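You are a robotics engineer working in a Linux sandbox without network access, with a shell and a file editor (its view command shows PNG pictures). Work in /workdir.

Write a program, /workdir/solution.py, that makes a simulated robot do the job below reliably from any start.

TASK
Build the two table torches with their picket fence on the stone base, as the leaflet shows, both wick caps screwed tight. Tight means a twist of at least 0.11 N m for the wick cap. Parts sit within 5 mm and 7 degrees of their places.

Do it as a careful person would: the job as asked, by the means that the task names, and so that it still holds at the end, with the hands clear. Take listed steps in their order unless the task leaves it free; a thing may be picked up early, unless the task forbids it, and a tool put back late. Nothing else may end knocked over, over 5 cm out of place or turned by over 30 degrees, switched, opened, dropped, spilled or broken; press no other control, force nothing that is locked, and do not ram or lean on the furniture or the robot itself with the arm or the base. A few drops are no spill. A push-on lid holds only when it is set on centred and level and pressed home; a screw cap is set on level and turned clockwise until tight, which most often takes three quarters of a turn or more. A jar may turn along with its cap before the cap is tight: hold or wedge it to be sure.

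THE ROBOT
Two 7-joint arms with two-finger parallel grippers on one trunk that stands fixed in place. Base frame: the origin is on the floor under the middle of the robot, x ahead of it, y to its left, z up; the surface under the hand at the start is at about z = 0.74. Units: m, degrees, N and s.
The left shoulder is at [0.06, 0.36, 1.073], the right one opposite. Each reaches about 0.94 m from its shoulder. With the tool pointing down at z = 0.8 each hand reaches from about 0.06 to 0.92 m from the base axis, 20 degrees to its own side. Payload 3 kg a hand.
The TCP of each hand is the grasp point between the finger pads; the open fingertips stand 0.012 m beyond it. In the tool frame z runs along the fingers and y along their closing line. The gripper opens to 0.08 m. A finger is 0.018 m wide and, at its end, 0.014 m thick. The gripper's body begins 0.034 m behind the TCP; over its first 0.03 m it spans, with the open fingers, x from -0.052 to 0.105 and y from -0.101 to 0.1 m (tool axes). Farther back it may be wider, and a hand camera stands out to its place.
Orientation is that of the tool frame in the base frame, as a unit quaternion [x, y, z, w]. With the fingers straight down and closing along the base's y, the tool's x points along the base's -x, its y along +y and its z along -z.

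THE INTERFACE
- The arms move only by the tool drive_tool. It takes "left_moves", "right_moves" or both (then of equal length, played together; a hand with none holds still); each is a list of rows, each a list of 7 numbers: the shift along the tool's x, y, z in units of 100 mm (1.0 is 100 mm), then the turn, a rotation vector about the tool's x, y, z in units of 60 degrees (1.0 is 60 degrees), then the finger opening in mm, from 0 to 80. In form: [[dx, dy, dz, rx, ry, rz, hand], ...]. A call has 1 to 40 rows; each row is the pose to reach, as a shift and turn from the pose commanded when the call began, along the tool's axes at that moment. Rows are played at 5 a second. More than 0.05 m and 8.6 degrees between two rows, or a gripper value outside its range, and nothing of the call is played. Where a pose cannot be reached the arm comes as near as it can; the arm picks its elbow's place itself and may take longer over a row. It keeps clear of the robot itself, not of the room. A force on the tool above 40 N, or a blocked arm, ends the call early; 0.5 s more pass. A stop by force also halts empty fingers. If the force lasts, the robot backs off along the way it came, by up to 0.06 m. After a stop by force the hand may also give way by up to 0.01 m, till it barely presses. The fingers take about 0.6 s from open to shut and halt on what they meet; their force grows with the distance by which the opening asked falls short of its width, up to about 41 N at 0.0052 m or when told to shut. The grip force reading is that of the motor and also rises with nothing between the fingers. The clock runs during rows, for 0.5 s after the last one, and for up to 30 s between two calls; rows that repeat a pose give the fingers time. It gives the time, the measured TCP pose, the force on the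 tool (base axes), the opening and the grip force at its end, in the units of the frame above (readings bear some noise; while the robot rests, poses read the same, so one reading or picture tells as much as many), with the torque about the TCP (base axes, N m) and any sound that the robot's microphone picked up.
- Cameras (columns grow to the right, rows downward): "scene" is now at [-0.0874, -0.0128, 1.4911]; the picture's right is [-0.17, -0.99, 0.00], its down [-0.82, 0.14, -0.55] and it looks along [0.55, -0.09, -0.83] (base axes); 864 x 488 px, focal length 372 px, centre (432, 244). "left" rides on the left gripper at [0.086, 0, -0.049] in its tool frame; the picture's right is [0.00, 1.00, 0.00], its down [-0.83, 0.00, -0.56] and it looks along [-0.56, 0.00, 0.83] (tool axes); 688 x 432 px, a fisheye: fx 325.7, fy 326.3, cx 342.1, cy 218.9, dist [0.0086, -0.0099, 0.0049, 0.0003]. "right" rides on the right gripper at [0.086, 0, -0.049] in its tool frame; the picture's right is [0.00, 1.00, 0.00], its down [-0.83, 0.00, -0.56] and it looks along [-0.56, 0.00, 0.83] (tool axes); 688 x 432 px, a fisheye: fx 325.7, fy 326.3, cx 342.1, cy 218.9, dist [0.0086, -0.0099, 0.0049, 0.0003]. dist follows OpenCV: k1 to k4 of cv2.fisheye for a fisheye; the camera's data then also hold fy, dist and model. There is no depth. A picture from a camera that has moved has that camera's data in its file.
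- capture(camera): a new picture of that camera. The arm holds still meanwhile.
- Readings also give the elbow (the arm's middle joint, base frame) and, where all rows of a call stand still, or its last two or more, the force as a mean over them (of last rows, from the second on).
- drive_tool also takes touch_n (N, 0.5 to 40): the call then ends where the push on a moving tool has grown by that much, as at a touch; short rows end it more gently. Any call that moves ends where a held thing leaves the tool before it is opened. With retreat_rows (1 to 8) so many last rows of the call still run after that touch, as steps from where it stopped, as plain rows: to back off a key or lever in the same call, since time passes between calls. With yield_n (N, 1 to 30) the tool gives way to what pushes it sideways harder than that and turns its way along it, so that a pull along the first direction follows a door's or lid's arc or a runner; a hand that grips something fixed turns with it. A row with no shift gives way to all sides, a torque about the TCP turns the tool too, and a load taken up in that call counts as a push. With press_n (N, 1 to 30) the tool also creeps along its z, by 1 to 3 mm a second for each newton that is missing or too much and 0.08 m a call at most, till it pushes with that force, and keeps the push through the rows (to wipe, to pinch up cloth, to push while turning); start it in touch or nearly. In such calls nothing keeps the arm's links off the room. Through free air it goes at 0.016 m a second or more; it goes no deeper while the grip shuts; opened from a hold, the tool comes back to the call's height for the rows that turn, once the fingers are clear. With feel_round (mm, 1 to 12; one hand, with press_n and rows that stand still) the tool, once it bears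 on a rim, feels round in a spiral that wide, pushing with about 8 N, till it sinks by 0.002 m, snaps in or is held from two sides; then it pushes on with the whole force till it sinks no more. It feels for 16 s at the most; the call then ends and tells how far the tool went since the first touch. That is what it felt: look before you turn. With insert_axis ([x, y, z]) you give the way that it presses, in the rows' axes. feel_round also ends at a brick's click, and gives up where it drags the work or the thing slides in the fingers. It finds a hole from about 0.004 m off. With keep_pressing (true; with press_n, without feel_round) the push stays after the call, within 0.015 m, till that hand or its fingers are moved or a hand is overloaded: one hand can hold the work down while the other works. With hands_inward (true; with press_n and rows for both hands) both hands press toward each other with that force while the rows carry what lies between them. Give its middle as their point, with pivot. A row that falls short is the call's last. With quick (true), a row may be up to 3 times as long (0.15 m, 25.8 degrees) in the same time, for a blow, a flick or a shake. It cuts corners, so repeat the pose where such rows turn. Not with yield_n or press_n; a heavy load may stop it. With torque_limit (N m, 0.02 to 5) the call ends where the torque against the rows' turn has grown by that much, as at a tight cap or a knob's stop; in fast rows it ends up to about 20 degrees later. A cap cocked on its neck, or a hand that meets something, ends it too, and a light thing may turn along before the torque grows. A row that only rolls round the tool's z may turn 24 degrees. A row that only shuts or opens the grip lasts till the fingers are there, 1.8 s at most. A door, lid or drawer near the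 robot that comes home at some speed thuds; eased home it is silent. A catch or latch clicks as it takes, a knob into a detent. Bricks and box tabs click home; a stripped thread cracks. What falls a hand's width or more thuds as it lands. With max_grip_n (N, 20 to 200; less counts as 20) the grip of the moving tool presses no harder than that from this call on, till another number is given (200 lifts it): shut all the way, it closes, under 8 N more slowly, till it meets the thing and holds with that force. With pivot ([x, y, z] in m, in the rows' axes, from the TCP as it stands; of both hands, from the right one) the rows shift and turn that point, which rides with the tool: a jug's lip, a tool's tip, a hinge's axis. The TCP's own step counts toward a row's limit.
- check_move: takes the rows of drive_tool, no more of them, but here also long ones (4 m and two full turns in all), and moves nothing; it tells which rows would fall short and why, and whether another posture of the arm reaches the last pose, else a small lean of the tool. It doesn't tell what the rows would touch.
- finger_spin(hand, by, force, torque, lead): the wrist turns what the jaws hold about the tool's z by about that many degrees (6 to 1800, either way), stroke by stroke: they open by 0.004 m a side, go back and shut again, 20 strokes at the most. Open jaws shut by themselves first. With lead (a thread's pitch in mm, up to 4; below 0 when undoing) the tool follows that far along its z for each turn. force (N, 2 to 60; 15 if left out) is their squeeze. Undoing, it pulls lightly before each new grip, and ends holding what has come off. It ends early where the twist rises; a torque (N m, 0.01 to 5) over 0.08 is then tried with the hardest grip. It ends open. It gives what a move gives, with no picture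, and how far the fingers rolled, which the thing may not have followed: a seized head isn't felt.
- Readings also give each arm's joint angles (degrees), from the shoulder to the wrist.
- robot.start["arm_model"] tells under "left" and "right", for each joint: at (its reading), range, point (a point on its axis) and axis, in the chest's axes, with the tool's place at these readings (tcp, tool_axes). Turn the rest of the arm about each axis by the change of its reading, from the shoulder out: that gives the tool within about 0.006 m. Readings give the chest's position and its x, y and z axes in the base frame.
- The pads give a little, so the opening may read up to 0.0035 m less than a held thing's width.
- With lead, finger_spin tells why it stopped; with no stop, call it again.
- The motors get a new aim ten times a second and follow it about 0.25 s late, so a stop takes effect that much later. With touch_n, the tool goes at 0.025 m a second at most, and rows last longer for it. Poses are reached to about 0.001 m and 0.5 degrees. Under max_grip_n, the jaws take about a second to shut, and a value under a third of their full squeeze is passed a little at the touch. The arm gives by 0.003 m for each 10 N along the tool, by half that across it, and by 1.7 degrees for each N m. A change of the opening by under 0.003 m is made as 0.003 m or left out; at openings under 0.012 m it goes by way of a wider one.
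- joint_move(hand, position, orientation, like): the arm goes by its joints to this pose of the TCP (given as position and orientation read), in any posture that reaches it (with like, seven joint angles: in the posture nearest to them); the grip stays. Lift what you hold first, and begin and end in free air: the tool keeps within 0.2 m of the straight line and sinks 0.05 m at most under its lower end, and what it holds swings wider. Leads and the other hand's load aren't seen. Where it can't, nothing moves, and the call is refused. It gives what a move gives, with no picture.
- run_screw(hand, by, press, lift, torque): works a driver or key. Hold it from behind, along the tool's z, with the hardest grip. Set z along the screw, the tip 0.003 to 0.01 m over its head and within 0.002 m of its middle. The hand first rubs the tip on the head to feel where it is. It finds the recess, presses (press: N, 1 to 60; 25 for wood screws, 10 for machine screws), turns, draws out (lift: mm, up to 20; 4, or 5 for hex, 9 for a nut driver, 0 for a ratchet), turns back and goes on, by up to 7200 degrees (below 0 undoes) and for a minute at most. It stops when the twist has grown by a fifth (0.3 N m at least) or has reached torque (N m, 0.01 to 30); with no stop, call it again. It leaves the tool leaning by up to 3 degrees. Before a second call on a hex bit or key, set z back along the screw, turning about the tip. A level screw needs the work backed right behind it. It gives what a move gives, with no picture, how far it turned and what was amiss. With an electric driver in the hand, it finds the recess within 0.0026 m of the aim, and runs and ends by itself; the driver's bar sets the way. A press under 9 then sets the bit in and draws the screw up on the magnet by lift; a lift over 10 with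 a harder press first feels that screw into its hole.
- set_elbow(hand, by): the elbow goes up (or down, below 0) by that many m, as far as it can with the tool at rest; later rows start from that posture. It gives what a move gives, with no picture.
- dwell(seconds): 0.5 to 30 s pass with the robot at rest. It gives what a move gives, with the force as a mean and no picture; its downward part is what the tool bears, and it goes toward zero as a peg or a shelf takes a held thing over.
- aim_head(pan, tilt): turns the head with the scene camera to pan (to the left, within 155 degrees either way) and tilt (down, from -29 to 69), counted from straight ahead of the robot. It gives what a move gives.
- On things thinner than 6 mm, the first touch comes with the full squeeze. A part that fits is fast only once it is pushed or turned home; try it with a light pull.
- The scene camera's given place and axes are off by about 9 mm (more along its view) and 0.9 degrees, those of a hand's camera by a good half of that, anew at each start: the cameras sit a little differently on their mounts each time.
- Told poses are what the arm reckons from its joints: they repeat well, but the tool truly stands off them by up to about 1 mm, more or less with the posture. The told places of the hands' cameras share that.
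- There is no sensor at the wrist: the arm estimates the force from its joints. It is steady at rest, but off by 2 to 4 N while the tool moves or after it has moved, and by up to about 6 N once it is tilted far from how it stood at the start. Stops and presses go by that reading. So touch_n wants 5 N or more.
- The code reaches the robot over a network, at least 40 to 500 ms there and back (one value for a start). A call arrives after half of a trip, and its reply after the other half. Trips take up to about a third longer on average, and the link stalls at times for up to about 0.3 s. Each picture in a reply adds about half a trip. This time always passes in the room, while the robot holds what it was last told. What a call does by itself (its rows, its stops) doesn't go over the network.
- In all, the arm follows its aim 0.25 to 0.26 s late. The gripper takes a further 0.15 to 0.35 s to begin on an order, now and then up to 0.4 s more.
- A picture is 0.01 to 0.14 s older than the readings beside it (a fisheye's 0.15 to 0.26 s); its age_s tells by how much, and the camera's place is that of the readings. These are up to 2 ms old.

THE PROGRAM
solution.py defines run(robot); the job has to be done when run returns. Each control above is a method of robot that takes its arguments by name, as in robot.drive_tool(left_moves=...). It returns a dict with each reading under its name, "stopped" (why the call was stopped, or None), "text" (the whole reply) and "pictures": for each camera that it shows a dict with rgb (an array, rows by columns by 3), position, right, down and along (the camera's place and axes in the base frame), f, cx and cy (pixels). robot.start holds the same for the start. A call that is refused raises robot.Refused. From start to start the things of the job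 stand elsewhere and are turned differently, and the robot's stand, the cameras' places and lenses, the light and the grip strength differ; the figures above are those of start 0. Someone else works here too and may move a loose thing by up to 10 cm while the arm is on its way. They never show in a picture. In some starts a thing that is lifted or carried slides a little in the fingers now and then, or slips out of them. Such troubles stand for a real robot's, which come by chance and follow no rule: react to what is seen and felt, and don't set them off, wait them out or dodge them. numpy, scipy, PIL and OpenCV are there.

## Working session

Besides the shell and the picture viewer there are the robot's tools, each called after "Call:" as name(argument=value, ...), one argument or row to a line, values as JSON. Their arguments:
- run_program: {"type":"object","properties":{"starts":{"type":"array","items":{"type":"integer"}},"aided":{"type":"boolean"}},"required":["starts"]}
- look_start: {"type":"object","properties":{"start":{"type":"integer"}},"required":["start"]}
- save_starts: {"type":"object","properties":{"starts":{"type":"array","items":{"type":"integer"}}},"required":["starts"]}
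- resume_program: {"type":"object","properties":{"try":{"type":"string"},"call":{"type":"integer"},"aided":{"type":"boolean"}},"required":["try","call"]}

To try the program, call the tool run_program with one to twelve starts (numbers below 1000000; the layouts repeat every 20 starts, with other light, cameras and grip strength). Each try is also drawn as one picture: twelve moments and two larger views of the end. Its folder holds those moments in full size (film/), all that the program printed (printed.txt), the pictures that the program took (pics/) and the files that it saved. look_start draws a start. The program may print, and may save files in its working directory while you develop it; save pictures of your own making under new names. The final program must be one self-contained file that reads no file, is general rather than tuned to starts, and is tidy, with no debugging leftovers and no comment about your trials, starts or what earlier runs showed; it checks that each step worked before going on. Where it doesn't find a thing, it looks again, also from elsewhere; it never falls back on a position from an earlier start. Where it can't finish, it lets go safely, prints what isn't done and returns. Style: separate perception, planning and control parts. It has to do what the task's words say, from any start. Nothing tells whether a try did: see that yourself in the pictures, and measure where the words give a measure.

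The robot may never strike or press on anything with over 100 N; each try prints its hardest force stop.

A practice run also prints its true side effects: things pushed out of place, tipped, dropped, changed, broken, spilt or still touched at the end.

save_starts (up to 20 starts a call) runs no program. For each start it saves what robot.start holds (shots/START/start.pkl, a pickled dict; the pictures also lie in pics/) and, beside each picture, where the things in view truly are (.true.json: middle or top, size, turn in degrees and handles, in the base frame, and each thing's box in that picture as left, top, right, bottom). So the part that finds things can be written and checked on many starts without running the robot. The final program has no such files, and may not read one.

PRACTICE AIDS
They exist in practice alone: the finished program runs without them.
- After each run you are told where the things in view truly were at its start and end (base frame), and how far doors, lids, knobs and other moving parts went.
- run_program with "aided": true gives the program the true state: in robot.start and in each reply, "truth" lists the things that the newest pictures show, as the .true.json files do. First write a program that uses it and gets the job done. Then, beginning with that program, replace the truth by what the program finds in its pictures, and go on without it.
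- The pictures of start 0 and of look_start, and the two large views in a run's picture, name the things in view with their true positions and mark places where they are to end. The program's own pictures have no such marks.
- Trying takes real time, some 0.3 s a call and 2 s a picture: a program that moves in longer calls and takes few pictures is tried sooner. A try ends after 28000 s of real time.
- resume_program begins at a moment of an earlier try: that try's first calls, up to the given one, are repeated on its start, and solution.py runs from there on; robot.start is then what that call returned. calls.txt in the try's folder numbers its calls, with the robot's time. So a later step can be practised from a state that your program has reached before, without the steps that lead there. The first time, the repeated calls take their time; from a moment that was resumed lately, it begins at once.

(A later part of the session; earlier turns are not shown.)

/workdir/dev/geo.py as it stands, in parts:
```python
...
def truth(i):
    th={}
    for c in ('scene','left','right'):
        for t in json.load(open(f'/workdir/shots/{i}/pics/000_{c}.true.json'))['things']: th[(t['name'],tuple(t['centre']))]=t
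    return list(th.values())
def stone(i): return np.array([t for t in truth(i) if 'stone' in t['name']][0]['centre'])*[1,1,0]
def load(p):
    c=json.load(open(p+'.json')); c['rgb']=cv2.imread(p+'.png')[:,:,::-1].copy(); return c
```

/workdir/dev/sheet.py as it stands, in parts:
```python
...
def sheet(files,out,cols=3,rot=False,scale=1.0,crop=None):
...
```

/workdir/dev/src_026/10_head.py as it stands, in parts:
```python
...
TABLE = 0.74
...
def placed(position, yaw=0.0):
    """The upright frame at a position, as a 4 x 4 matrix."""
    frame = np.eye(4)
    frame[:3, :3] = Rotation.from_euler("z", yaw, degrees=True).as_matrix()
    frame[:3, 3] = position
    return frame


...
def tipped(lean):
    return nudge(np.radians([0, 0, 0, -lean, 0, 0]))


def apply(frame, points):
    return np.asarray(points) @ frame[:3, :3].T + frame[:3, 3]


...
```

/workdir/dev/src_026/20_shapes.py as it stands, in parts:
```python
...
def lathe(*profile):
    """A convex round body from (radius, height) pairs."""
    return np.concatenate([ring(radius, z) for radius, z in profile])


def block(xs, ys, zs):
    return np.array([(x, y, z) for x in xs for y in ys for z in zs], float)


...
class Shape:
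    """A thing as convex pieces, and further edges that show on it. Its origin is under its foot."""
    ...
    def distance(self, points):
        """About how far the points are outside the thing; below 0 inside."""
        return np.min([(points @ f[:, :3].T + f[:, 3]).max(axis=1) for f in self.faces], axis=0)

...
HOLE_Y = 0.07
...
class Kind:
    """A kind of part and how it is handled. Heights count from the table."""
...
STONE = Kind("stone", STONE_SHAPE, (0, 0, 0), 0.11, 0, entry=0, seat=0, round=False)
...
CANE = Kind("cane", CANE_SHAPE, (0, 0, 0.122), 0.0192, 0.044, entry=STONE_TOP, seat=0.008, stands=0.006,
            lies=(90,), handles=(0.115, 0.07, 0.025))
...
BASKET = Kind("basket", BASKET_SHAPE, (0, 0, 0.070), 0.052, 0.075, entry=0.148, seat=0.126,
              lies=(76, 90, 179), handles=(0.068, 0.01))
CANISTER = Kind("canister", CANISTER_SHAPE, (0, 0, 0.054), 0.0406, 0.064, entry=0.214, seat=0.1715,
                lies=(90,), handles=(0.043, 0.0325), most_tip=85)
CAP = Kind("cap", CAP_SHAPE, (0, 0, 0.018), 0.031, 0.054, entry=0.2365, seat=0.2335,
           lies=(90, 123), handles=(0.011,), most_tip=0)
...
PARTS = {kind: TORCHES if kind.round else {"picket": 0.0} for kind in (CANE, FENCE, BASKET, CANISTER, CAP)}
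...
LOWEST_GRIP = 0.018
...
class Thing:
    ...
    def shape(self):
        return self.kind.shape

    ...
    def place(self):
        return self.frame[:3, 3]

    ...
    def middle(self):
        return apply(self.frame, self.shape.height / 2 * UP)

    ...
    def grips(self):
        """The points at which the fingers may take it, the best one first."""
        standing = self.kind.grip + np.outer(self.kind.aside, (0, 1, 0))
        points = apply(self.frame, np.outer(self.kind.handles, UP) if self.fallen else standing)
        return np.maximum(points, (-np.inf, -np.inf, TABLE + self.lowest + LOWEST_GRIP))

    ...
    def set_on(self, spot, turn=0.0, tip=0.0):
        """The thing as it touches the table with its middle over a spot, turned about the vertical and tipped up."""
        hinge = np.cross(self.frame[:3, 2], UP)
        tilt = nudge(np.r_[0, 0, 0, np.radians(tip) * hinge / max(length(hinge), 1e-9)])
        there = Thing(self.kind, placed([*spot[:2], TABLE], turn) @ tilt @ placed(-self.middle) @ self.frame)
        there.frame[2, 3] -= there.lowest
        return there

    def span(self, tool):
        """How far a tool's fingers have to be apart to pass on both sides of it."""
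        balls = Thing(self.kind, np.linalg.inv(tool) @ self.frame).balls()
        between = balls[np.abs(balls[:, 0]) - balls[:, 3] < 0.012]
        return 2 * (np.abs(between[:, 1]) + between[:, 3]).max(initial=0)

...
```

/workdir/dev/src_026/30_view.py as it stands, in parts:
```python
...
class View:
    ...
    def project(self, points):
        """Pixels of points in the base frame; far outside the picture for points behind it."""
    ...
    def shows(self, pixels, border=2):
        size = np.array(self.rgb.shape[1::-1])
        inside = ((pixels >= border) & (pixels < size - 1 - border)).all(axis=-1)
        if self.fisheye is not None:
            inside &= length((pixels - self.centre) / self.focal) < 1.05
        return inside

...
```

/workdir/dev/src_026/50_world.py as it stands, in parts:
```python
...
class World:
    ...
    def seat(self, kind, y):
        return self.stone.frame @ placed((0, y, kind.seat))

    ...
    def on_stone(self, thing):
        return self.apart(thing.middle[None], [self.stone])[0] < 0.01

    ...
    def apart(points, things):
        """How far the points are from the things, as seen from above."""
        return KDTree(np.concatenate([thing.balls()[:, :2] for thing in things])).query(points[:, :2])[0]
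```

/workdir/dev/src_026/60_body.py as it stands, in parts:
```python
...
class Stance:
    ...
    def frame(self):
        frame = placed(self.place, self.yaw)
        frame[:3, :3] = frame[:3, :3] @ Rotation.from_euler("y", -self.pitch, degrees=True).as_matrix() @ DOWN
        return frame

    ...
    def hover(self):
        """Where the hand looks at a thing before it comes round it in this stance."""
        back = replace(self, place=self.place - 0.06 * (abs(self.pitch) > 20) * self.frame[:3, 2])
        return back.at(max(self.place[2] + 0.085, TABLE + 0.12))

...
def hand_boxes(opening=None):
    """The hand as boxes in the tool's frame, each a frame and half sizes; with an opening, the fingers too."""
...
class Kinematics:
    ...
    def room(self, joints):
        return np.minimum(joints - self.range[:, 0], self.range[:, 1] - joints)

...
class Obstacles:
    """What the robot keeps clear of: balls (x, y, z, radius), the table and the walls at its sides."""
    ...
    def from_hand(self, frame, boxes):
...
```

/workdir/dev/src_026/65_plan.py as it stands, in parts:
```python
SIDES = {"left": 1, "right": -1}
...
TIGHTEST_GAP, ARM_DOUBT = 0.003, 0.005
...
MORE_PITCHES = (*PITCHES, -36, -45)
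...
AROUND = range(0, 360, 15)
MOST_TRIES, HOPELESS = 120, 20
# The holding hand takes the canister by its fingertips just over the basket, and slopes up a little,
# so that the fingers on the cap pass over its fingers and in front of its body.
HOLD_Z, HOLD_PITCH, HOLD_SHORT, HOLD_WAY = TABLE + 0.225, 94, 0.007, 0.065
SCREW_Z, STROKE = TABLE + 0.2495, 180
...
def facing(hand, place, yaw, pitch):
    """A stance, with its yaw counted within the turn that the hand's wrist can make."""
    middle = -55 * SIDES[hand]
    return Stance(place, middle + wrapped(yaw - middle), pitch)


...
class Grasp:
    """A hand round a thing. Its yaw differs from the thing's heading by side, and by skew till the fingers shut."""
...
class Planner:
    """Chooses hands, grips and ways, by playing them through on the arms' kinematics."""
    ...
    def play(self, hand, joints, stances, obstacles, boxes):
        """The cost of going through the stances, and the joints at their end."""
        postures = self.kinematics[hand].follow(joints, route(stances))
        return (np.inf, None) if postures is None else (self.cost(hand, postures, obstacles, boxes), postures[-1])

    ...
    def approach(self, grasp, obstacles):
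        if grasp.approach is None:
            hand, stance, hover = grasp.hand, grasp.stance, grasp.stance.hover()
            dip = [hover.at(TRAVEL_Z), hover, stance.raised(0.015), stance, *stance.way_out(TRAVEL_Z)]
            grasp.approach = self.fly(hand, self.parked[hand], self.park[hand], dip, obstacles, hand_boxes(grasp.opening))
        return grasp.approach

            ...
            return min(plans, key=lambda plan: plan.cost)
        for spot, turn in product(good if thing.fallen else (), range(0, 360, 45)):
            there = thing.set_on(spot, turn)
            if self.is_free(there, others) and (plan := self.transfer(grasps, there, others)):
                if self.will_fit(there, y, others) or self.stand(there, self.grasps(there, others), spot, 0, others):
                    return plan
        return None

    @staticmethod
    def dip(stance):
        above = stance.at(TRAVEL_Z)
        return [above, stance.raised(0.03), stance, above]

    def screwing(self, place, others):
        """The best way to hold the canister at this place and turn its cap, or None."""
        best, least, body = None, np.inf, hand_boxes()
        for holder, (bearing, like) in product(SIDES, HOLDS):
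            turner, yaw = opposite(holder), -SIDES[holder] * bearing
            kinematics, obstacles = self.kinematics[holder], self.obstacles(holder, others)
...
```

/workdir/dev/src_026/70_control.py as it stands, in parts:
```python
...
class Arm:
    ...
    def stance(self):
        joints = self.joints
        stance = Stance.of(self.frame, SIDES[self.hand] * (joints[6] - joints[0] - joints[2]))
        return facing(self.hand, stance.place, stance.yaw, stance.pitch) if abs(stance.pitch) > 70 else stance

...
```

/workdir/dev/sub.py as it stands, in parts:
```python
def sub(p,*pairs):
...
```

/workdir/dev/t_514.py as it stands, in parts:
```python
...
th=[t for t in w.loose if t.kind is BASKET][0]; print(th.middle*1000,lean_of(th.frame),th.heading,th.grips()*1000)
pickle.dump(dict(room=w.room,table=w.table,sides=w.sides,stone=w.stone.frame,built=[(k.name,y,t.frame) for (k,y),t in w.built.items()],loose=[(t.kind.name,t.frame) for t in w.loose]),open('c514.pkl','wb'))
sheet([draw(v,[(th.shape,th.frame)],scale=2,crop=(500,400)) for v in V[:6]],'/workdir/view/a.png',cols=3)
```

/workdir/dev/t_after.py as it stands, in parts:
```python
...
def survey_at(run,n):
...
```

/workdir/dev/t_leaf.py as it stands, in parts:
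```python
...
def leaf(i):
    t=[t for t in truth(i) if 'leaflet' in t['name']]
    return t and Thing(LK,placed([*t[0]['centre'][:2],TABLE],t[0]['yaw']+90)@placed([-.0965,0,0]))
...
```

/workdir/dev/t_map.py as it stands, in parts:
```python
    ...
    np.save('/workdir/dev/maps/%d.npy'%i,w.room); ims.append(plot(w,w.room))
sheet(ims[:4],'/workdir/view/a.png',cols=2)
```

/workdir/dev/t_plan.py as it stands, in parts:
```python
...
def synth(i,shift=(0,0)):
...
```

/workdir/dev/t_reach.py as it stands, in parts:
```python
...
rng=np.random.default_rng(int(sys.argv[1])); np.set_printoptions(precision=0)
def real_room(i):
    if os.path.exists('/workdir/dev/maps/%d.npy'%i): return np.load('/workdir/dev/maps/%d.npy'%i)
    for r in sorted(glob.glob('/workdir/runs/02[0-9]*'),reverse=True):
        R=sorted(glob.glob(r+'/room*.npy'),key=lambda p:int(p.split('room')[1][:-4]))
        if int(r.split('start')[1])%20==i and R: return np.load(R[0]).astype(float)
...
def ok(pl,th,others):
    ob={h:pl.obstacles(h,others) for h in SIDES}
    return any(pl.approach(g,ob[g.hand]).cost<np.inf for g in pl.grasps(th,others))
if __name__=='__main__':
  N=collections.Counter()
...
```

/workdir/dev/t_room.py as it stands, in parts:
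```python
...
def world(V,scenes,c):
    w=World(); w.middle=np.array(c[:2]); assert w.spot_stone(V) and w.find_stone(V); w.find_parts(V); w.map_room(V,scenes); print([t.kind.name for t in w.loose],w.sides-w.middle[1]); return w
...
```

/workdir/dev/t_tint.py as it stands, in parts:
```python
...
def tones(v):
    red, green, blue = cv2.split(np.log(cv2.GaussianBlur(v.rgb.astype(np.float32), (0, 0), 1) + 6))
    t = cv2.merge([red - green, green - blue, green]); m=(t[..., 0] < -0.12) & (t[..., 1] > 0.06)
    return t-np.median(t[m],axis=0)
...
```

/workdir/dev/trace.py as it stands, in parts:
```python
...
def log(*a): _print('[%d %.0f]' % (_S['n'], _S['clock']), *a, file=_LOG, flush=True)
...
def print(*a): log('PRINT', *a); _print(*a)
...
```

```bash
cd /workdir/dev; python3 - <<'EOF'
from sub import sub
sub('src/65_plan.py',
('''MOST_TRIES, HOPELESS = 120, 20
''','''MOST_TRIES, HOPELESS = 120, 20
# How far a part is pushed where no hand gets round it, and the opening and the pitches of the hand that does so.
SHOVE, SHUT, SHOVE_PITCHES = 0.06, 0.001, (0, 24, -24, 48, -45)
'''),
('''    @staticmethod
    def dip(stance):
''','''    def shifts(self, thing, others):
        """The shifts that bring a part into more open space and meet nothing on the way, the best one first."""
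        balls = np.concatenate([self.world.room, *(other.balls() for other in others)])
        low, table = KDTree(balls[balls[:, 2] < TABLE + 0.08, :2]), KDTree(self.world.table)
        everything, outline = KDTree(balls[:, :2]), thing.balls()[:, :2]

        def gap(points, shift):
            return points.query(outline + shift[:2])[0].min()

        def merit(shift):
            return min(gap(everything, shift), 0.08) - table.query((thing.middle + shift)[:2])[0] - 0.5 * shift[0]

        shifts = [apply(placed((0, 0, 0), thing.heading + turn), (SHOVE, 0, 0)) for turn in range(0, 360, 45)]
        least = min(gap(low, np.zeros(3)), 0.01) - 0.002
        free = [shift for shift in shifts if all(gap(low, share * shift) > least for share in (0.25, 0.5, 0.75, 1))]
        return sorted((shift for shift in free if merit(shift) > merit(np.zeros(3))), key=merit, reverse=True)

    def shove(self, thing, others):
        """A way for shut fingers to push a part into more open space: their grasp behind it and the shift; or None."""
        boxes, itself = hand_boxes(SHUT), Obstacles(thing.balls(), self.world.sides)
        obstacles = {hand: (self.obstacles(hand, others), self.obstacles(hand, [*others, thing])) for hand in SIDES}
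        for shift in self.shifts(thing, others):
            grasps = []
            for hand, yaw, pitch in product(SIDES, AROUND[::2], SHOVE_PITCHES):
                places = (np.r_[thing.middle[:2], TABLE + LOWEST_GRIP] - back * shift / SHOVE for back in np.arange(0.03, 0.12, 0.01))
                stances = (facing(hand, place, yaw, pitch) for place in places)
                if start := next((stance for stance in stances if itself.from_hand(stance.frame, boxes) > 0.008), None):
                    tightness = sum(self.tightness(hand, replace(start, place=start.place + share * shift), obstacles[hand][0], boxes)
                                    for share in (0, 1.2))
                    grasps.append(Grasp(hand, thing, start, SHUT, 0, 0, tightness + abs(pitch) / 40 + abs(start.yaw) / 400))
            for grasp in sorted(grasps, key=lambda grasp: grasp.tightness):
                hand, start = grasp.hand, grasp.stance
                if grasp.tightness < np.inf and self.approach(grasp, obstacles[hand][1]).cost < np.inf:
                    way = [grasp.approach.stances[-1], start.hover(), start, replace(start, place=start.place + 1.2 * shift)]
                    if self.play(hand, grasp.approach.joints, way, obstacles[hand][0], boxes)[0] < np.inf:
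                        return grasp, 1.2 * shift
        return None

    @staticmethod
    def dip(stance):
'''))
EOF
cat > t_shove.py <<'EOF'
# t_shove.py part files : pushes on the collected cases without a grasp
import sys; A=sys.argv[1:]; sys.argv=['x','1']
from t_reach import *
KN={k.name:k for k in (STONE,*PARTS)}; mk=lambda L:[Thing(KN[n],f) for n,f in L]
C=[c for f in A[1:] for c in pickle.load(open(f,'rb')) if c[6]!='N' and c[6]!='P'][int(A[0])::2]; N=collections.Counter()
for i,k,F,built,loose,y,tag in C:
    w,pl=synth(i); c=w.stone.place; w.room=real_room(i); th=Thing(KN[k],F); built=[w.stone]+mk(built)[1:]; O=built+mk(loose); t0=time.time()
    if w.on_stone(th): continue
    s='%d %.2f %s h%.0f %s'%(i,c[0],k,th.heading,(th.middle-c)[:2]*100); res='left'
    for n in range(3):
        p=pl.shove(th,O)
        if not p: res='none(%d)'%len(pl.shifts(th,O)); break
        g,sh=p; s+=' | %s y%d p%d %s'%(g.hand[0],g.stance.yaw,g.stance.pitch,sh[:2]*100)
        th=th.set_on(th.middle+sh/1.2,rng.normal()*15)
        if ok(pl,th,built): res='OK'; break
    N[res[:4]]+=1; print(s,res,'%.0fs'%(time.time()-t0),flush=True)
print(N)
EOF
(timeout 570 python3 t_shove.py 0 near1.pkl near2.pkl none2.pkl > o1.txt 2>&1 &); timeout 570 python3 t_shove.py 1 near1.pkl near2.pkl none2.pkl > o2.txt 2>&1; sleep 8; cat o1.txt o2.txt
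```

```text
0 0.45 basket h166 [15. 25.] none(4) 2s
1 0.45 basket h77 [-0. 42.] none(3) 1s
1 0.45 cane h96 [ 7. 30.] none(4) 2s
2 0.60 cane h-162 [ 7. 29.] none(4) 1s
3 0.50 cane h137 [17. 21.] none(1) 1s
4 0.60 basket h-114 [-4. 25.] none(4) 2s
4 0.60 canister h-43 [22. 13.] none(4) 1s
4 0.60 canister h-114 [13. 22.] none(2) 1s
4 0.60 canister h82 [21.  8.] none(4) 1s
4 0.60 canister h41 [21. -1.] none(3) 1s
5 0.45 cane h80 [20. 24.] none(4) 3s
6 0.60 basket h81 [ 5. 39.] none(4) 2s
7 0.55 cane h-70 [ 7. 21.] none(2) 1s
8 0.55 basket h81 [ 9. 16.] none(2) 2s
8 0.55 basket h-37 [ 4. 46.] none(4) 2s
9 0.50 canister h-145 [ 20. -32.] none(4) 1s
9 0.50 basket h122 [ 5. 33.] none(4) 2s
9 0.50 basket h-99 [12. 33.] none(4) 2s
10 0.50 basket h81 [ 7. 19.] none(2) 2s
10 0.50 canister h-106 [ 12. -47.] none(3) 1s
11 0.55 cane h106 [19. 13.] none(0) 0s
11 0.55 cap h-33 [ 9. -7.] none(1) 1s
15 0.55 cane h46 [ 3. 28.] none(3) 2s
16 0.60 canister h-146 [-13. -52.] none(4) 2s
17 0.50 canister h-87 [  8. -15.] none(1) 1s
17 0.50 basket h-120 [31. 22.] none(4) 3s
19 0.60 basket h42 [11. 38.] none(4) 3s
10 0.50 canister h105 [ 9. -5.] none(2) 1s
14 0.60 basket h-77 [-9.  1.] none(4) 2s
18 0.75 canister h-148 [ 13. -11.] none(4) 1s
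19 0.60 canister h-94 [ 9. 12.] none(2) 1s
19 0.60 cane h-76 [ 6. 30.] none(0) 0s
Counter({'none': 32})
0 0.45 basket h-59 [12. 17.] none(1) 2s
1 0.45 basket h-130 [-2. 18.] none(4) 2s
2 0.60 canister h-82 [  5. -50.] none(3) 1s
3 0.50 cane h150 [ 2. 24.] none(4) 2s
4 0.60 cane h136 [ 5. 25.] none(0) 0s
4 0.60 canister h-141 [29.  8.] none(4) 2s
4 0.60 basket h103 [-10.  -4.] | l y-150 p-45 [-2.  7.] OK 2s
4 0.60 canister h-136 [14. 13.] none(2) 1s
4 0.60 canister h-167 [23.  1.] none(3) 1s
5 0.45 cane h-22 [28.  7.] none(4) 6s
5 0.45 cane h-27 [22. 19.] none(0) 0s
7 0.55 cane h49 [18. 26.] none(1) 0s
7 0.55 cane h72 [ 6. 22.] none(4) 2s
8 0.55 cane h-104 [-8. 10.] none(0) 0s
9 0.50 cane h157 [12. 26.] none(0) 0s
9 0.50 cane h164 [ 5. 20.] none(4) 2s
9 0.50 cap h-11 [8. 0.] none(3) 2s
10 0.50 cane h110 [ 2. 31.] none(1) 0s
10 0.50 basket h-67 [ 3. 35.] none(3) 1s
11 0.55 cane h-173 [23. 16.] none(1) 0s
11 0.55 cane h170 [13. 21.] none(1) 0s
13 0.55 basket h-57 [25. 10.] none(4) 2s
16 0.60 basket h-144 [ 8. 22.] none(1) 0s
17 0.50 basket h143 [24. 17.] none(4) 3s
17 0.50 basket h-38 [17. 15.] none(4) 4s
19 0.60 basket h-160 [ 4. 31.] none(4) 3s
19 0.60 cane h53 [ 2. 33.] none(1) 1s
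11 0.55 cap h-46 [ 14. -10.] none(4) 2s
12 0.50 cane h18 [ 4. 16.] none(1) 0s
16 0.60 cap h-101 [ 8. -6.] none(3) 3s
18 0.75 canister h4 [12. -4.] none(4) 1s
Counter({'none': 30, 'OK': 1})
```

```bash
cd /workdir/dev; cat > t_x.py <<'EOF'
import sys; A=sys.argv[1:]; sys.argv=['x','1']
from t_reach import *
np.set_printoptions(precision=3)
KN={k.name:k for k in (STONE,*PARTS)}; mk=lambda L:[Thing(KN[n],f) for n,f in L]
C=[c for c in pickle.load(open('near1.pkl','rb')) if c[6]=='G']
i,k,F,built,loose,y,tag=C[2]
w,pl=synth(i); c=w.stone.place; w.room=real_room(i); th=Thing(KN[k],F); O=[w.stone]+mk(built)[1:]+mk(loose)
print(th.middle,pl.shifts(th,O)); sh=pl.shifts(th,O)[0]; it=Obstacles(th.balls(),w.sides); ob=pl.obstacles('left',O)
for yaw in (0,-90):
  for back in (.03,.05,.07,.09,.11):
    s=facing('left',np.r_[th.middle[:2],TABLE+LOWEST_GRIP]-back*sh/SHOVE,yaw,0); print(yaw,back,it.from_hand(s.frame,hand_boxes(SHUT)),ob.from_hand(s.frame,hand_boxes(SHUT)))
print(hand_boxes(SHUT)[4:6])
EOF
python3 t_x.py
```

```text
[0.45  0.451 0.766] [array([-0.059,  0.013,  0.   ]), array([-0.032,  0.051,  0.   ]), array([-0.051, -0.032,  0.   ])]
0 0.03 -0.004062752117524229 0.003999999999999985
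0 0.05 0.00491614422425771 -0.003
0 0.07 0.012672046064273978 -0.003
0 0.09 0.0031336014609374633 -0.003
0 0.11 0.0023914831505214354 -0.003
-90 0.03 -0.007992910239999998 -0.003
-90 0.05 -0.0040453015038300465 -0.003
-90 0.07 -0.0003366142200000241 -0.003
-90 0.09 -0.0003366142200000241 -0.003
-90 0.11 0.0011510839999999758 -0.003
[(array([[ 1.   ,  0.   ,  0.   ,  0.   ],
       [ 0.   ,  1.   ,  0.   , -0.01 ],
       [ 0.   ,  0.   ,  1.   ,  0.001],
       [ 0.   ,  0.   ,  0.   ,  1.   ]]), array([0.009, 0.008, 0.013])), (array([[ 1.   ,  0.   ,  0.   ,  0.   ],
       [ 0.   ,  1.   ,  0.   , -0.017],
       [ 0.   ,  0.   ,  1.   , -0.024],
       [ 0.   ,  0.   ,  0.   ,  1.   ]]), array([0.011, 0.014, 0.012]))]
```

```bash
cd /workdir/dev; python3 - <<'EOF'
from sub import sub
sub('src/65_plan.py',
('''        for shift in self.shifts(thing, others):
            grasps = []
''','''        middle = np.r_[thing.middle[:2], max(TABLE + LOWEST_GRIP, thing.balls()[:, 2].max() - 0.018)]
        for shift in self.shifts(thing, others):
            grasps = []
'''),
("(np.r_[thing.middle[:2], TABLE + LOWEST_GRIP] - back","(middle - back"),
("boxes) > 0.008), None)","boxes) > 0.004), None)"))
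EOF
(timeout 570 python3 t_shove.py 0 near1.pkl near2.pkl none2.pkl > o1.txt 2>&1 &); timeout 570 python3 t_shove.py 1 near1.pkl near2.pkl none2.pkl > o2.txt 2>&1; sleep 8; cat o1.txt o2.txt
```

```text
0 0.45 basket h166 [15. 25.] none(4) 2s
1 0.45 basket h77 [-0. 42.] | l y0 p0 [-7.  2.] OK 1s
1 0.45 cane h96 [ 7. 30.] none(4) 3s
2 0.60 cane h-162 [ 7. 29.] none(4) 2s
3 0.50 cane h137 [17. 21.] none(1) 1s
4 0.60 basket h-114 [-4. 25.] none(4) 2s
4 0.60 canister h-43 [22. 13.] none(4) 3s
4 0.60 canister h-114 [13. 22.] none(2) 1s
4 0.60 canister h82 [21.  8.] none(4) 4s
4 0.60 canister h41 [21. -1.] none(3) 2s
5 0.45 cane h80 [20. 24.] none(4) 2s
6 0.60 basket h81 [ 5. 39.] none(4) 1s
7 0.55 cane h-70 [ 7. 21.] none(2) 1s
8 0.55 basket h81 [ 9. 16.] none(2) 2s
8 0.55 basket h-37 [ 4. 46.] | l y0 p24 [-1.  7.] none(3) 4s
9 0.50 canister h-145 [ 20. -32.] none(4) 3s
9 0.50 basket h122 [ 5. 33.] none(4) 2s
9 0.50 basket h-99 [12. 33.] none(4) 2s
10 0.50 basket h81 [ 7. 19.] | l y-150 p-24 [-4.  6.] OK 4s
10 0.50 canister h-106 [ 12. -47.] none(3) 1s
11 0.55 cane h106 [19. 13.] none(0) 0s
11 0.55 cap h-33 [ 9. -7.] none(1) 1s
15 0.55 cane h46 [ 3. 28.] none(3) 3s
16 0.60 canister h-146 [-13. -52.] none(4) 2s
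17 0.50 canister h-87 [  8. -15.] none(1) 1s
17 0.50 basket h-120 [31. 22.] none(4) 4s
19 0.60 basket h42 [11. 38.] none(4) 2s
10 0.50 canister h105 [ 9. -5.] none(2) 1s
14 0.60 basket h-77 [-9.  1.] none(4) 2s
18 0.75 canister h-148 [ 13. -11.] none(4) 1s
19 0.60 canister h-94 [ 9. 12.] none(2) 1s
19 0.60 cane h-76 [ 6. 30.] none(0) 0s
Counter({'none': 30, 'OK': 2})
0 0.45 basket h-59 [12. 17.] none(1) 4s
1 0.45 basket h-130 [-2. 18.] none(4) 2s
2 0.60 canister h-82 [  5. -50.] none(3) 1s
3 0.50 cane h150 [ 2. 24.] none(4) 2s
4 0.60 cane h136 [ 5. 25.] none(0) 0s
4 0.60 canister h-141 [29.  8.] none(4) 1s
4 0.60 basket h103 [-10.  -4.] | r y0 p0 [-2.  7.] OK 3s
4 0.60 canister h-136 [14. 13.] none(2) 3s
4 0.60 canister h-167 [23.  1.] none(3) 1s
5 0.45 cane h-22 [28.  7.] none(4) 5s
5 0.45 cane h-27 [22. 19.] none(0) 0s
7 0.55 cane h49 [18. 26.] none(1) 0s
7 0.55 cane h72 [ 6. 22.] none(4) 2s
8 0.55 cane h-104 [-8. 10.] none(0) 0s
9 0.50 cane h157 [12. 26.] none(0) 0s
9 0.50 cane h164 [ 5. 20.] none(4) 4s
9 0.50 cap h-11 [8. 0.] none(3) 2s
10 0.50 cane h110 [ 2. 31.] none(1) 1s
10 0.50 basket h-67 [ 3. 35.] none(3) 1s
11 0.55 cane h-173 [23. 16.] none(1) 0s
11 0.55 cane h170 [13. 21.] none(1) 0s
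13 0.55 basket h-57 [25. 10.] none(4) 5s
16 0.60 basket h-144 [ 8. 22.] none(1) 1s
17 0.50 basket h143 [24. 17.] none(4) 8s
17 0.50 basket h-38 [17. 15.] none(4) 7s
19 0.60 basket h-160 [ 4. 31.] none(4) 2s
19 0.60 cane h53 [ 2. 33.] none(1) 0s
11 0.55 cap h-46 [ 14. -10.] none(4) 2s
12 0.50 cane h18 [ 4. 16.] none(1) 0s
16 0.60 cap h-101 [ 8. -6.] none(3) 1s
18 0.75 canister h4 [12. -4.] none(4) 1s
Counter({'none': 30, 'OK': 1})
```

```bash
cd /workdir/dev; cat > t_see.py <<'EOF'
import sys; A=sys.argv[1:]; sys.argv=['x','1']
from t_reach import *
KN={k.name:k for k in (STONE,*PARTS)}; mk=lambda L:[Thing(KN[n],f) for n,f in L]
C=[c for f in ('near1.pkl','near2.pkl') for c in pickle.load(open(f,'rb')) if c[6]=='G']; ims=[]
for n,(i,k,F,built,loose,y,tag) in list(enumerate(C))[int(A[0]):int(A[1]):int(A[2])]:
    w,pl=synth(i); c=w.stone.place; room=real_room(i); th=Thing(KN[k],F); im=np.zeros((320,320,3),np.uint8); m=th.middle
    P=lambda x,y:(int(160-(y-m[1])*800),int(160-(x-m[0])*800))
    for x,y,z,_ in room[np.argsort(room[:,2])]:
        h=int(np.clip((z-.74)/.15,0,1)*150); cv2.circle(im,P(x,y),4 if z<1.015 else 1,[int(v) for v in cv2.cvtColor(np.uint8([[[h,255,255]]]),cv2.COLOR_HSV2BGR)[0,0]],-1)
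    for t in mk(built)+[th]:
        for x,y,z,_ in t.balls(): cv2.circle(im,P(x,y),1+(t is th),(255,255,255) if t is th else (130,130,130),-1)
    cv2.putText(im,'%d L%d %s %s'%(n,i,k,(m-c)[:2]*100),(4,310),0,.5,(255,255,255)); cv2.rectangle(im,(0,0),(319,319),(80,80,80)); ims.append(im)
sheet(ims,'/workdir/view/a.png',cols=6)
EOF
python3 t_see.py 0 60 2
```

```text
(no output)
```

View /workdir/view/a.png

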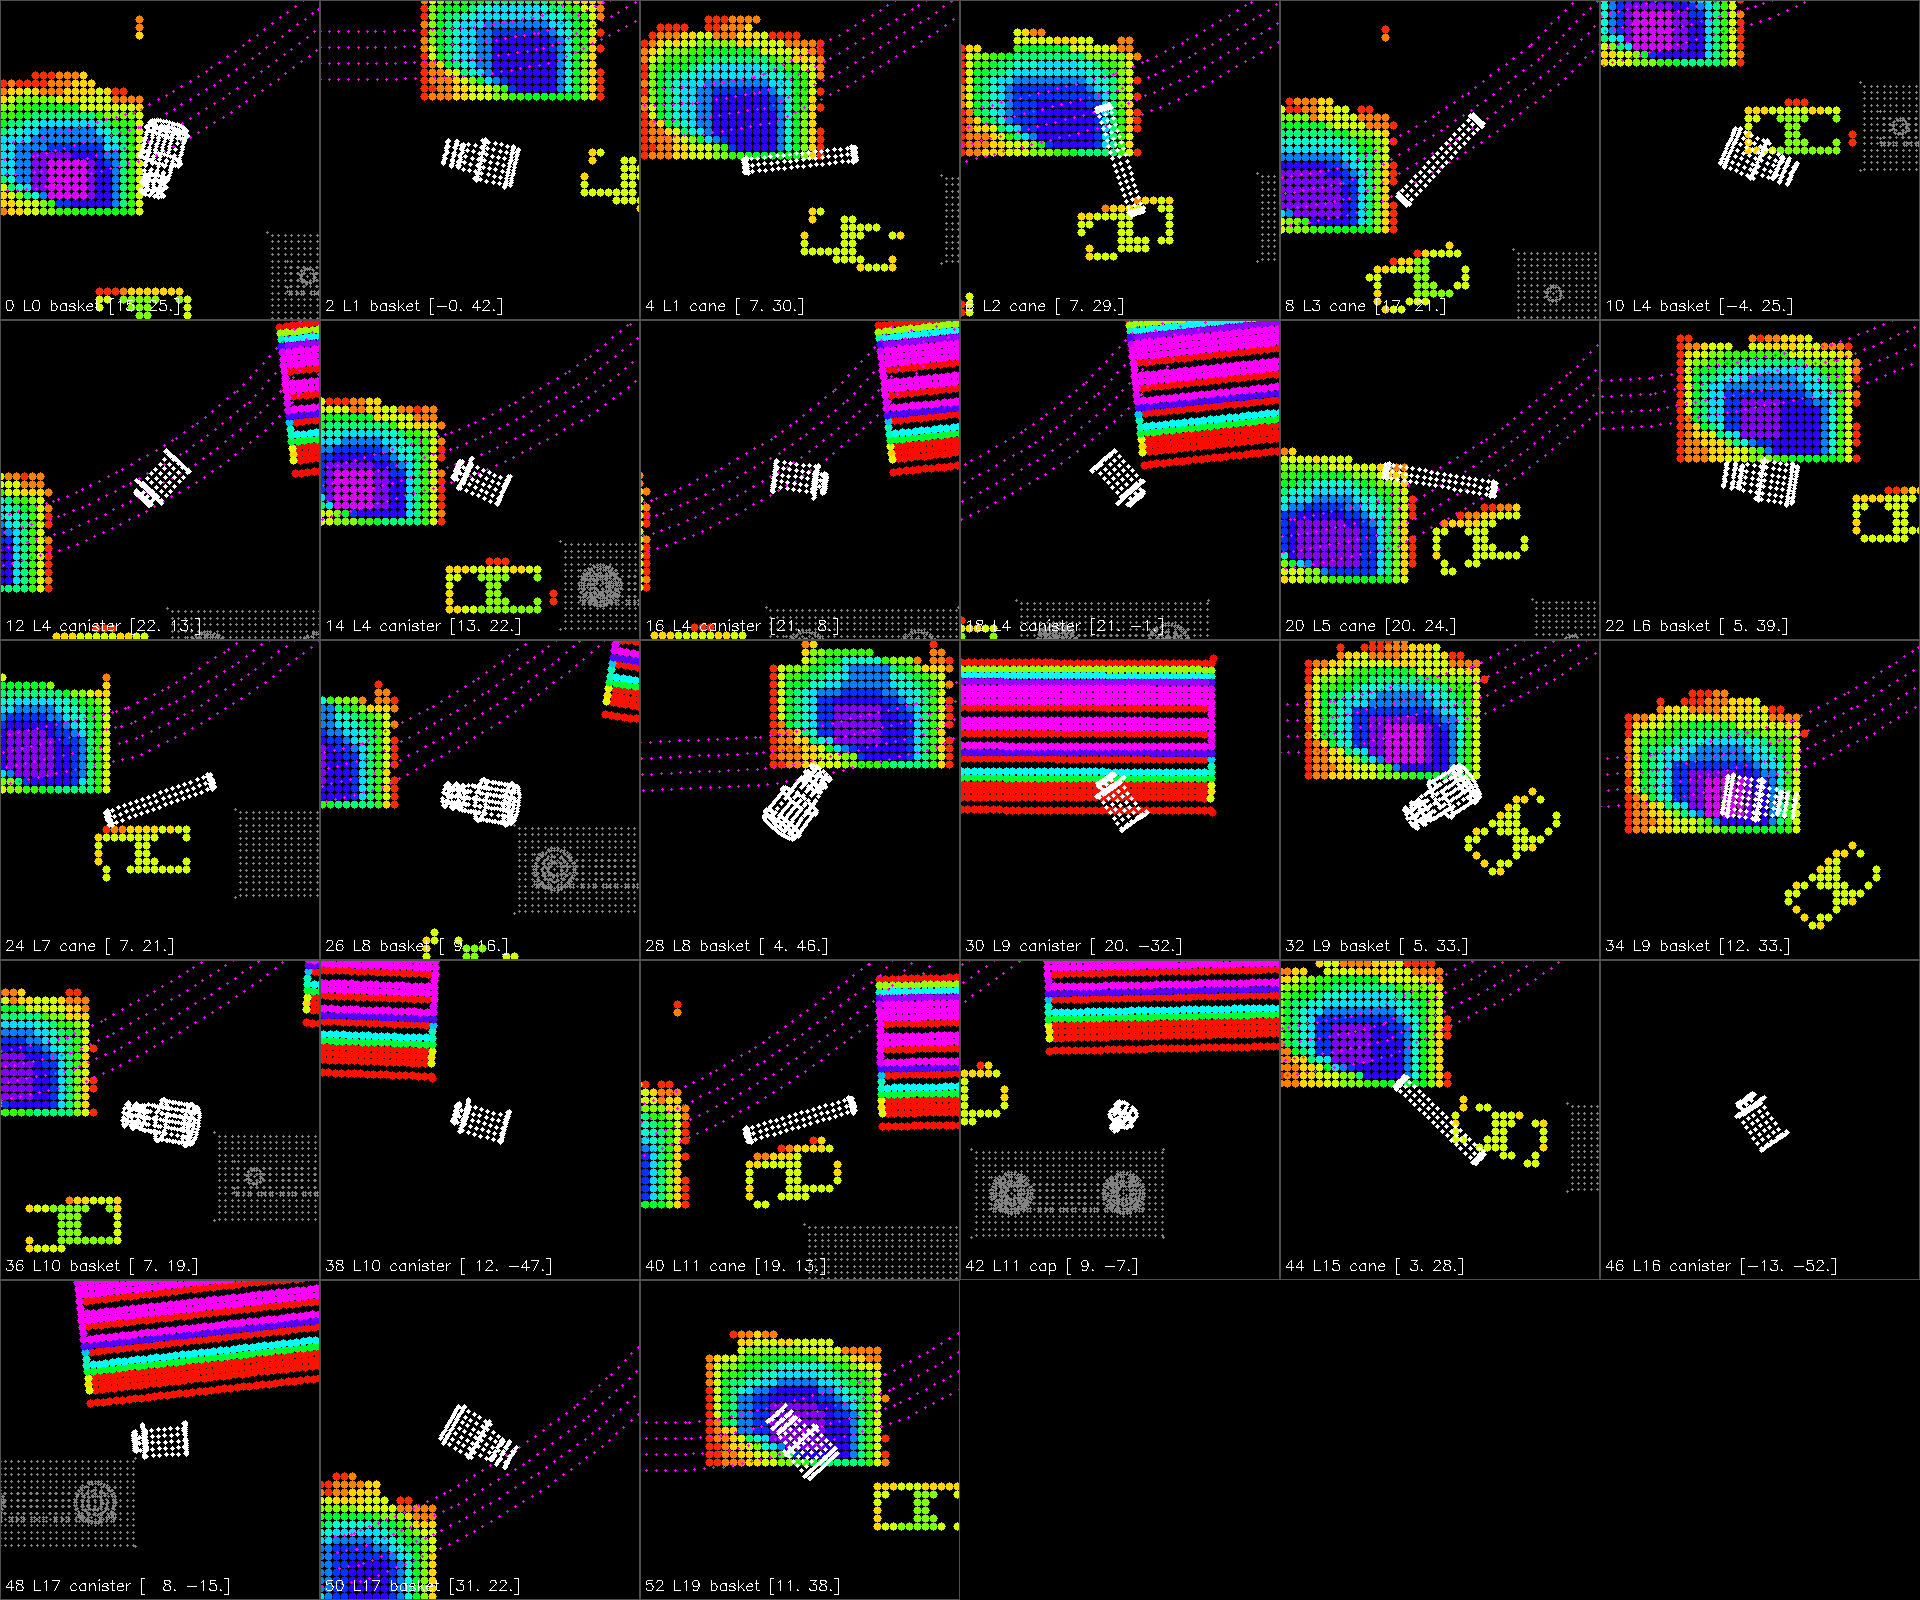

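```bash
cd /workdir/dev; cat > t_near.py <<'EOF'
# t_near.py seed layouts : parts that topple near their own place; keeps those without a grasp
from t_reach import *
def egg(a,b):
    t=np.radians(np.arange(-90,91,15)); P=lathe(*[(max(b*np.cos(u),.001),a*np.sin(u)) for u in t]); return Shape('pink',[P[:,[0,2,1]]+[0,0,b+.004]])
EGG=Kind('ball',egg(.088,.052),(0,0,0),0,0,0,0,round=False)
def solids(i,c):
    T={t['name'].split()[-1]:t for t in truth(i)}; box=lambda x,y,z:Kind('b',Shape('x',[block((-x/2,x/2),(-y/2,y/2),(0,z))]),(0,0,0),0,0,0,0,round=False); h=T['holder']
    S=[Thing(EGG,placed([c[0]+.15,c[1]+.38,TABLE],3)),Thing(box(.15,.22,.014),placed([c[0]+.15,c[1]+.38,TABLE],3)),Thing(box(*h['size']),placed([*h['centre'][:2],TABLE],h['yaw']))]
    return S
def inside(B,things): return min(o.shape.distance(apply(np.linalg.inv(o.frame),B[:,:3])).min() for o in things)<0
def toppled(w,k,S):
    c=w.stone.place; two=[t for t in w.loose if t.kind is k]; rng.shuffle(two); old=two[0]; order=list(PARTS); j=order.index(k); second=rng.random()<.5
    y=-HOLE_Y if second else HOLE_Y; leaf=w.room[(w.room[:,3]>.005)&(w.room[:,2]<.75)]
    built=[w.stone]+[Thing(q,w.seat(q,a)) for q in order[:j] for a in PARTS[q].values()]+[Thing(k,w.seat(k,HOLE_Y))]*second
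    loose=[t for t in w.loose if order.index(t.kind)>j]+[two[1]]*(not second); lean=rng.choice([l for l in k.lies if l<170])
    for n in range(900):
        th=Thing(k,tipped(lean)).set_on(old.place[:2]+rng.normal(size=2)*.06,rng.uniform(-180,180)); B=th.balls()
        if not inside(B,built+loose+S) and cdist(B[:,:2],leaf[:,:2]).min()>.012 and th.middle[0]>c[0]-.19 and abs(th.middle[1]-c[1])<.53: break
    return th,built,loose,y
def seen(w,room,th):
    low=(room[:,3]<.004)&(room[:,2]<1.015); return room[~low|(w.apart(room,[th])>.012)]
def with_ball(w,room,S):
    near=(room[:,3]<.004)&(room[:,2]<1.015)&(room[:,2]>TABLE+.03)&(w.apart(room,S[:1])<.07); return np.r_[room[~near],S[0].balls()[::2]+(0,0,0,.004)]
if __name__=='__main__':
  N=collections.Counter(); out=[]
  for i in map(int,sys.argv[2:]):
    w,pl=synth(i); c=w.stone.place; room=real_room(i); S=solids(i,c)
    for k in (CANE,BASKET,BASKET,BASKET,CANISTER,CANISTER,CANISTER,CAP)*int(os.environ.get('REP',3)):
        w.room=room; th,built,loose,y=toppled(w,k,S); N['all']+=1; w.room=seen(w,room,th)
        if ok(pl,th,built): continue
        N['G']+=1; out.append((i,k.name,th.frame,[(t.kind.name,t.frame) for t in built],[(t.kind.name,t.frame) for t in loose],y,'G')); pickle.dump(out,open('near%s.pkl'%sys.argv[1],'wb'))
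  print(N)
EOF
(REP=3 timeout 575 python3 t_near.py 1 0 1 2 3 4 5 6 7 8 9 > o1.txt 2>&1 &); REP=3 timeout 570 python3 t_near.py 2 10 11 12 13 14 15 16 17 18 19 > o2.txt 2>&1; sleep 8; cat o1.txt o2.txt
```

```text
Counter({'all': 240, 'G': 20})
```

```bash
cd /workdir/dev; cat o1.txt; cat > t_rem.py <<'EOF'
# t_rem.py part : which remedy gives a grasp
import sys; A=sys.argv[1:]; sys.argv=['x','1']
from t_near import *
KN={k.name:k for k in (STONE,*PARTS)}; mk=lambda L:[Thing(KN[n],f) for n,f in L]
C=[c for f in ('near1.pkl','near2.pkl') for c in pickle.load(open(f,'rb'))]; N=collections.Counter(); _g=Planner.grasps
def off(s,thing,others,count=None):
    found=_g(s,thing,others,count); itself=Obstacles(thing.balls(),s.world.sides); pitches=lib.MORE_PITCHES
    for hand in SIDES:
        ob=s.obstacles(hand,others)
        for place,offset,pitch,sg in product(thing.grips(),AROUND,pitches,(-1,1)):
            st=facing(hand,place,thing.heading+offset,pitch); spare=(.08-thing.span(st.frame)-.01)/2
            if spare<.003: continue
            st=replace(st,place=place+sg*spare*st.frame[:3,1]); t=s.tightness(hand,st,ob,hand_boxes(.08))
            if t<np.inf and itself.from_hand(st.frame,hand_boxes())>TIGHTEST_GAP: found.append(Grasp(hand,thing,st,.08,0,0,t))
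    return sorted(found,key=lambda g:g.tightness)
def case(n):
    if n==len(C):
        D=pickle.load(open('c514.pkl','rb')); w,pl=synth(14); th=[Thing(KN[k],f) for k,f in D['loose'] if k=='basket'][0]; return 14,w,pl,D['room'],th,[w.stone]+[Thing(KN[k],f) for k,y,f in D['built']]
    i,k,F,built,loose,y,tag=C[n]; w,pl=synth(i); th=Thing(KN[k],F); return i,w,pl,seen(w,real_room(i),th),th,[w.stone]+mk(built)[1:]
if __name__=='__main__':
  for n in list(range(len(C)+1))[::-1][int(A[0])::2]:
    i,w,pl,room,th,built=case(n); c=w.stone.place; t0=time.time(); res=[]
    for name in ('BOP','B','O','P','S'):
        w.room=with_ball(w,room,solids(i,c)) if 'B' in name or name=='S' else room; Planner.grasps=off if 'O' in name else _g; lib.MORE_PITCHES=(*MORE_PITCHES,36,-57) if 'P' in name else MORE_PITCHES
        if name=='S':
            if pl.shove(th,built): res.append('S')
        elif (name=='BOP' or res) and ok(pl,th,built): res.append(name)
    for r in res: N[r]+=1
    N['all']+=1; print(n,'L%d %.2f %s h%.0f %s'%(i,c[0],th.kind.name,th.heading,(th.middle-c)[:2]*100),*res,'%.0fs'%(time.time()-t0),flush=True)
  print(N)
EOF
(timeout 575 python3 t_rem.py 0 > o1.txt 2>&1 &); timeout 570 python3 t_rem.py 1 > o2.txt 2>&1; sleep 8; cat o1.txt o2.txt
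```

```text
Counter({'all': 240, 'G': 15})
35 L14 0.60 basket h105 [ 2. 31.] BOP S 4s
33 L19 0.60 basket h-52 [ 1. 48.] S 3s
31 L18 0.75 cane h-71 [ 7. 22.] 2s
29 L17 0.50 basket h-8 [20. 17.] 17s
27 L17 0.50 basket h-134 [24. 20.] 15s
25 L15 0.55 cane h-106 [-1. 25.] BOP B O S 7s
23 L14 0.60 basket h95 [ 4. 41.] S 2s
21 L13 0.55 basket h78 [14. 10.] 11s
19 L12 0.50 canister h-146 [-11. -50.] 2s
17 L12 0.50 cane h-33 [ 3. 28.] BOP B O 8s
15 L10 0.50 basket h-57 [-14.  27.] S 7s
13 L9 0.50 basket h-94 [ 3. 41.] 2s
11 L8 0.55 basket h133 [ 7. 23.] BOP 12s
9 L7 0.55 cane h-33 [11. 22.] 9s
7 L4 0.60 canister h129 [15.  5.] 13s
5 L3 0.50 cane h-141 [13. 22.] 12s
3 L1 0.45 basket h102 [-11.  22.] S 4s
1 L0 0.45 basket h-31 [-13.  25.] 8s
Counter({'all': 18, 'S': 6, 'BOP': 4, 'B': 2, 'O': 2})
34 L19 0.60 basket h-66 [ 2. 43.] S 4s
32 L19 0.60 cane h-14 [16. 22.] 5s
30 L18 0.75 cane h-111 [13. 10.] 1s
28 L17 0.50 canister h91 [-17. -44.] 6s
26 L17 0.50 basket h-102 [13. 19.] BOP O 12s
24 L15 0.55 canister h-121 [ -3. -52.] 2s
22 L14 0.60 cane h83 [10.  7.] BOP O S 8s
20 L13 0.55 basket h7 [18. 13.] 22s
18 L12 0.50 cane h107 [17. 15.] 50s
16 L11 0.55 cane h-160 [12. 22.] BOP B 6s
14 L9 0.50 canister h-77 [  8. -10.] 6s
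12 L8 0.55 basket h107 [ 7. 25.] S 6s
10 L8 0.55 basket h95 [ 3. 32.] S 3s
8 L5 0.45 cane h160 [24. 23.] 17s
6 L4 0.60 canister h71 [15. 16.] 21s
4 L1 0.45 basket h-103 [-10.  23.] S 4s
2 L1 0.45 cane h-98 [ 4. 26.] BOP O 6s
0 L0 0.45 basket h-38 [ 7. 24.] 3s
Counter({'all': 18, 'S': 5, 'BOP': 4, 'O': 3, 'B': 1})
```

```bash
cd /workdir; pgrep -af 'python3 (t_|fake)' ; diff -r src dev/src_026 | head -90
```

```text
diff -r src/65_plan.py dev/src_026/65_plan.py
12,13d11
< # How far a part is pushed where no hand gets round it, and the opening and the pitches of the hand that does so.
< SHOVE, SHUT, SHOVE_PITCHES = 0.06, 0.001, (0, 24, -24, 48, -45)
296,334d293
<         return None
< 
<     def shifts(self, thing, others):
<         """The shifts that bring a part into more open space and meet nothing on the way, the best one first."""
<         balls = np.concatenate([self.world.room, *(other.balls() for other in others)])
<         low, table = KDTree(balls[balls[:, 2] < TABLE + 0.08, :2]), KDTree(self.world.table)
<         everything, outline = KDTree(balls[:, :2]), thing.balls()[:, :2]
< 
<         def gap(points, shift):
<             return points.query(outline + shift[:2])[0].min()
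< 
<         def merit(shift):
<             return min(gap(everything, shift), 0.08) - table.query((thing.middle + shift)[:2])[0] - 0.5 * shift[0]
< 
<         shifts = [apply(placed((0, 0, 0), thing.heading + turn), (SHOVE, 0, 0)) for turn in range(0, 360, 45)]
<         least = min(gap(low, np.zeros(3)), 0.01) - 0.002
<         free = [shift for shift in shifts if all(gap(low, share * shift) > least for share in (0.25, 0.5, 0.75, 1))]
<         return sorted((shift for shift in free if merit(shift) > merit(np.zeros(3))), key=merit, reverse=True)
< 
<     def shove(self, thing, others):
<         """A way for shut fingers to push a part into more open space: their grasp behind it and the shift; or None."""
<         boxes, itself = hand_boxes(SHUT), Obstacles(thing.balls(), self.world.sides)
<         obstacles = {hand: (self.obstacles(hand, others), self.obstacles(hand, [*others, thing])) for hand in SIDES}
<         middle = np.r_[thing.middle[:2], max(TABLE + LOWEST_GRIP, thing.balls()[:, 2].max() - 0.018)]
<         for shift in self.shifts(thing, others):
<             grasps = []
<             for hand, yaw, pitch in product(SIDES, AROUND[::2], SHOVE_PITCHES):
<                 places = (middle - back * shift / SHOVE for back in np.arange(0.03, 0.12, 0.01))
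<                 stances = (facing(hand, place, yaw, pitch) for place in places)
<                 if start := next((stance for stance in stances if itself.from_hand(stance.frame, boxes) > 0.004), None):
<                     tightness = sum(self.tightness(hand, replace(start, place=start.place + share * shift), obstacles[hand][0], boxes)
<                                     for share in (0, 1.2))
<                     grasps.append(Grasp(hand, thing, start, SHUT, 0, 0, tightness + abs(pitch) / 40 + abs(start.yaw) / 400))
<             for grasp in sorted(grasps, key=lambda grasp: grasp.tightness):
<                 hand, start = grasp.hand, grasp.stance
<                 if grasp.tightness < np.inf and self.approach(grasp, obstacles[hand][1]).cost < np.inf:
<                     way = [grasp.approach.stances[-1], start.hover(), start, replace(start, place=start.place + 1.2 * shift)]
<                     if self.play(hand, grasp.approach.joints, way, obstacles[hand][0], boxes)[0] < np.inf:
<                         return grasp, 1.2 * shift
```

```bash
cd /workdir/dev; cat > t_ball.py <<'EOF'
from t_after import *
from geo import truth
np.set_printoptions(precision=2)
for a in sys.argv[1:]:
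  for run in sorted(glob.glob('/workdir/runs/'+a)):
    n=[int(l[1:].split()[0]) for l in open(run+'/log.txt') if '# find_parts' in l][0]; w,V=survey_at(run,n); c=w.stone.place+[.15,.38,.056]; T=[]
    for v in V:
        red,green,blue=cv2.split(np.log(cv2.GaussianBlur(v.rgb.astype(np.float32),(0,0),1)+6)); tones=cv2.merge([red-green,green-blue,green]); table=(tones[...,0]<-.12)&(tones[...,1]>.06); tones-=np.median(tones[table],axis=0)
        P=c+np.random.default_rng(0).uniform(-1,1,(300,3))*[.028,.05,.028]; px=v.project(P); s=v.shows(px)&(px[:,1]<300); T.append(tones[px[s,1].astype(int),px[s,0].astype(int)])
    T=np.concatenate(T); print(run[-3:],len(T),np.percentile(T,[15,30,50,70,97],axis=0).T.round(2).tolist())
print([t for t in truth(14) if 'ball' in t['name']])
EOF
python3 t_ball.py '026_start50*' '026_start51[4689]'
```

```text
500 1076 [[1.35, 2.38, 2.46, 2.54, 2.68], [-1.79, -1.74, -1.66, -1.58, 0.2], [-2.23, -2.1, -1.99, -1.83, -0.48]]
502 519 [[1.93, 2.45, 2.5, 2.55, 2.71], [-1.81, -1.76, -1.71, -1.65, 0.03], [-2.16, -2.04, -1.92, -1.83, -0.4]]
505 816 [[1.13, 2.37, 2.48, 2.53, 2.7], [-1.79, -1.74, -1.68, -1.6, 0.38], [-2.11, -2.0, -1.92, -1.81, -0.38]]
506 759 [[1.06, 1.95, 2.17, 2.25, 2.43], [-1.67, -1.62, -1.57, -1.45, 0.3], [-1.95, -1.88, -1.8, -1.62, 0.02]]
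508 602 [[1.73, 2.42, 2.48, 2.53, 2.67], [-1.79, -1.74, -1.7, -1.64, 0.09], [-2.22, -2.09, -1.99, -1.89, -0.5]]
514 444 [[1.55, 2.45, 2.54, 2.58, 2.73], [-1.85, -1.79, -1.76, -1.65, 0.35], [-2.19, -2.07, -1.96, -1.89, -0.28]]
516 484 [[0.71, 2.03, 2.45, 2.55, 2.72], [-1.84, -1.78, -1.7, -1.26, 0.4], [-2.18, -2.05, -1.9, -1.67, 0.12]]
518 389 [[1.46, 2.43, 2.51, 2.55, 2.7], [-1.82, -1.77, -1.73, -1.66, 0.35], [-2.18, -2.05, -1.97, -1.88, -0.08]]
519 515 [[0.4, 1.4, 2.46, 2.54, 2.67], [-1.8, -1.76, -1.68, -0.73, 0.41], [-2.1, -2.0, -1.92, -0.99, 0.07]]
[{'name': 'pink rugby ball', 'centre': [0.75, 0.41, 0.796], 'size': [0.176, 0.104, 0.104], 'yaw': -87.0, 'tilt': 0, 'foot_top_z': [0.744, 0.848], 'box': [623, 242, 687, 306]}]
```

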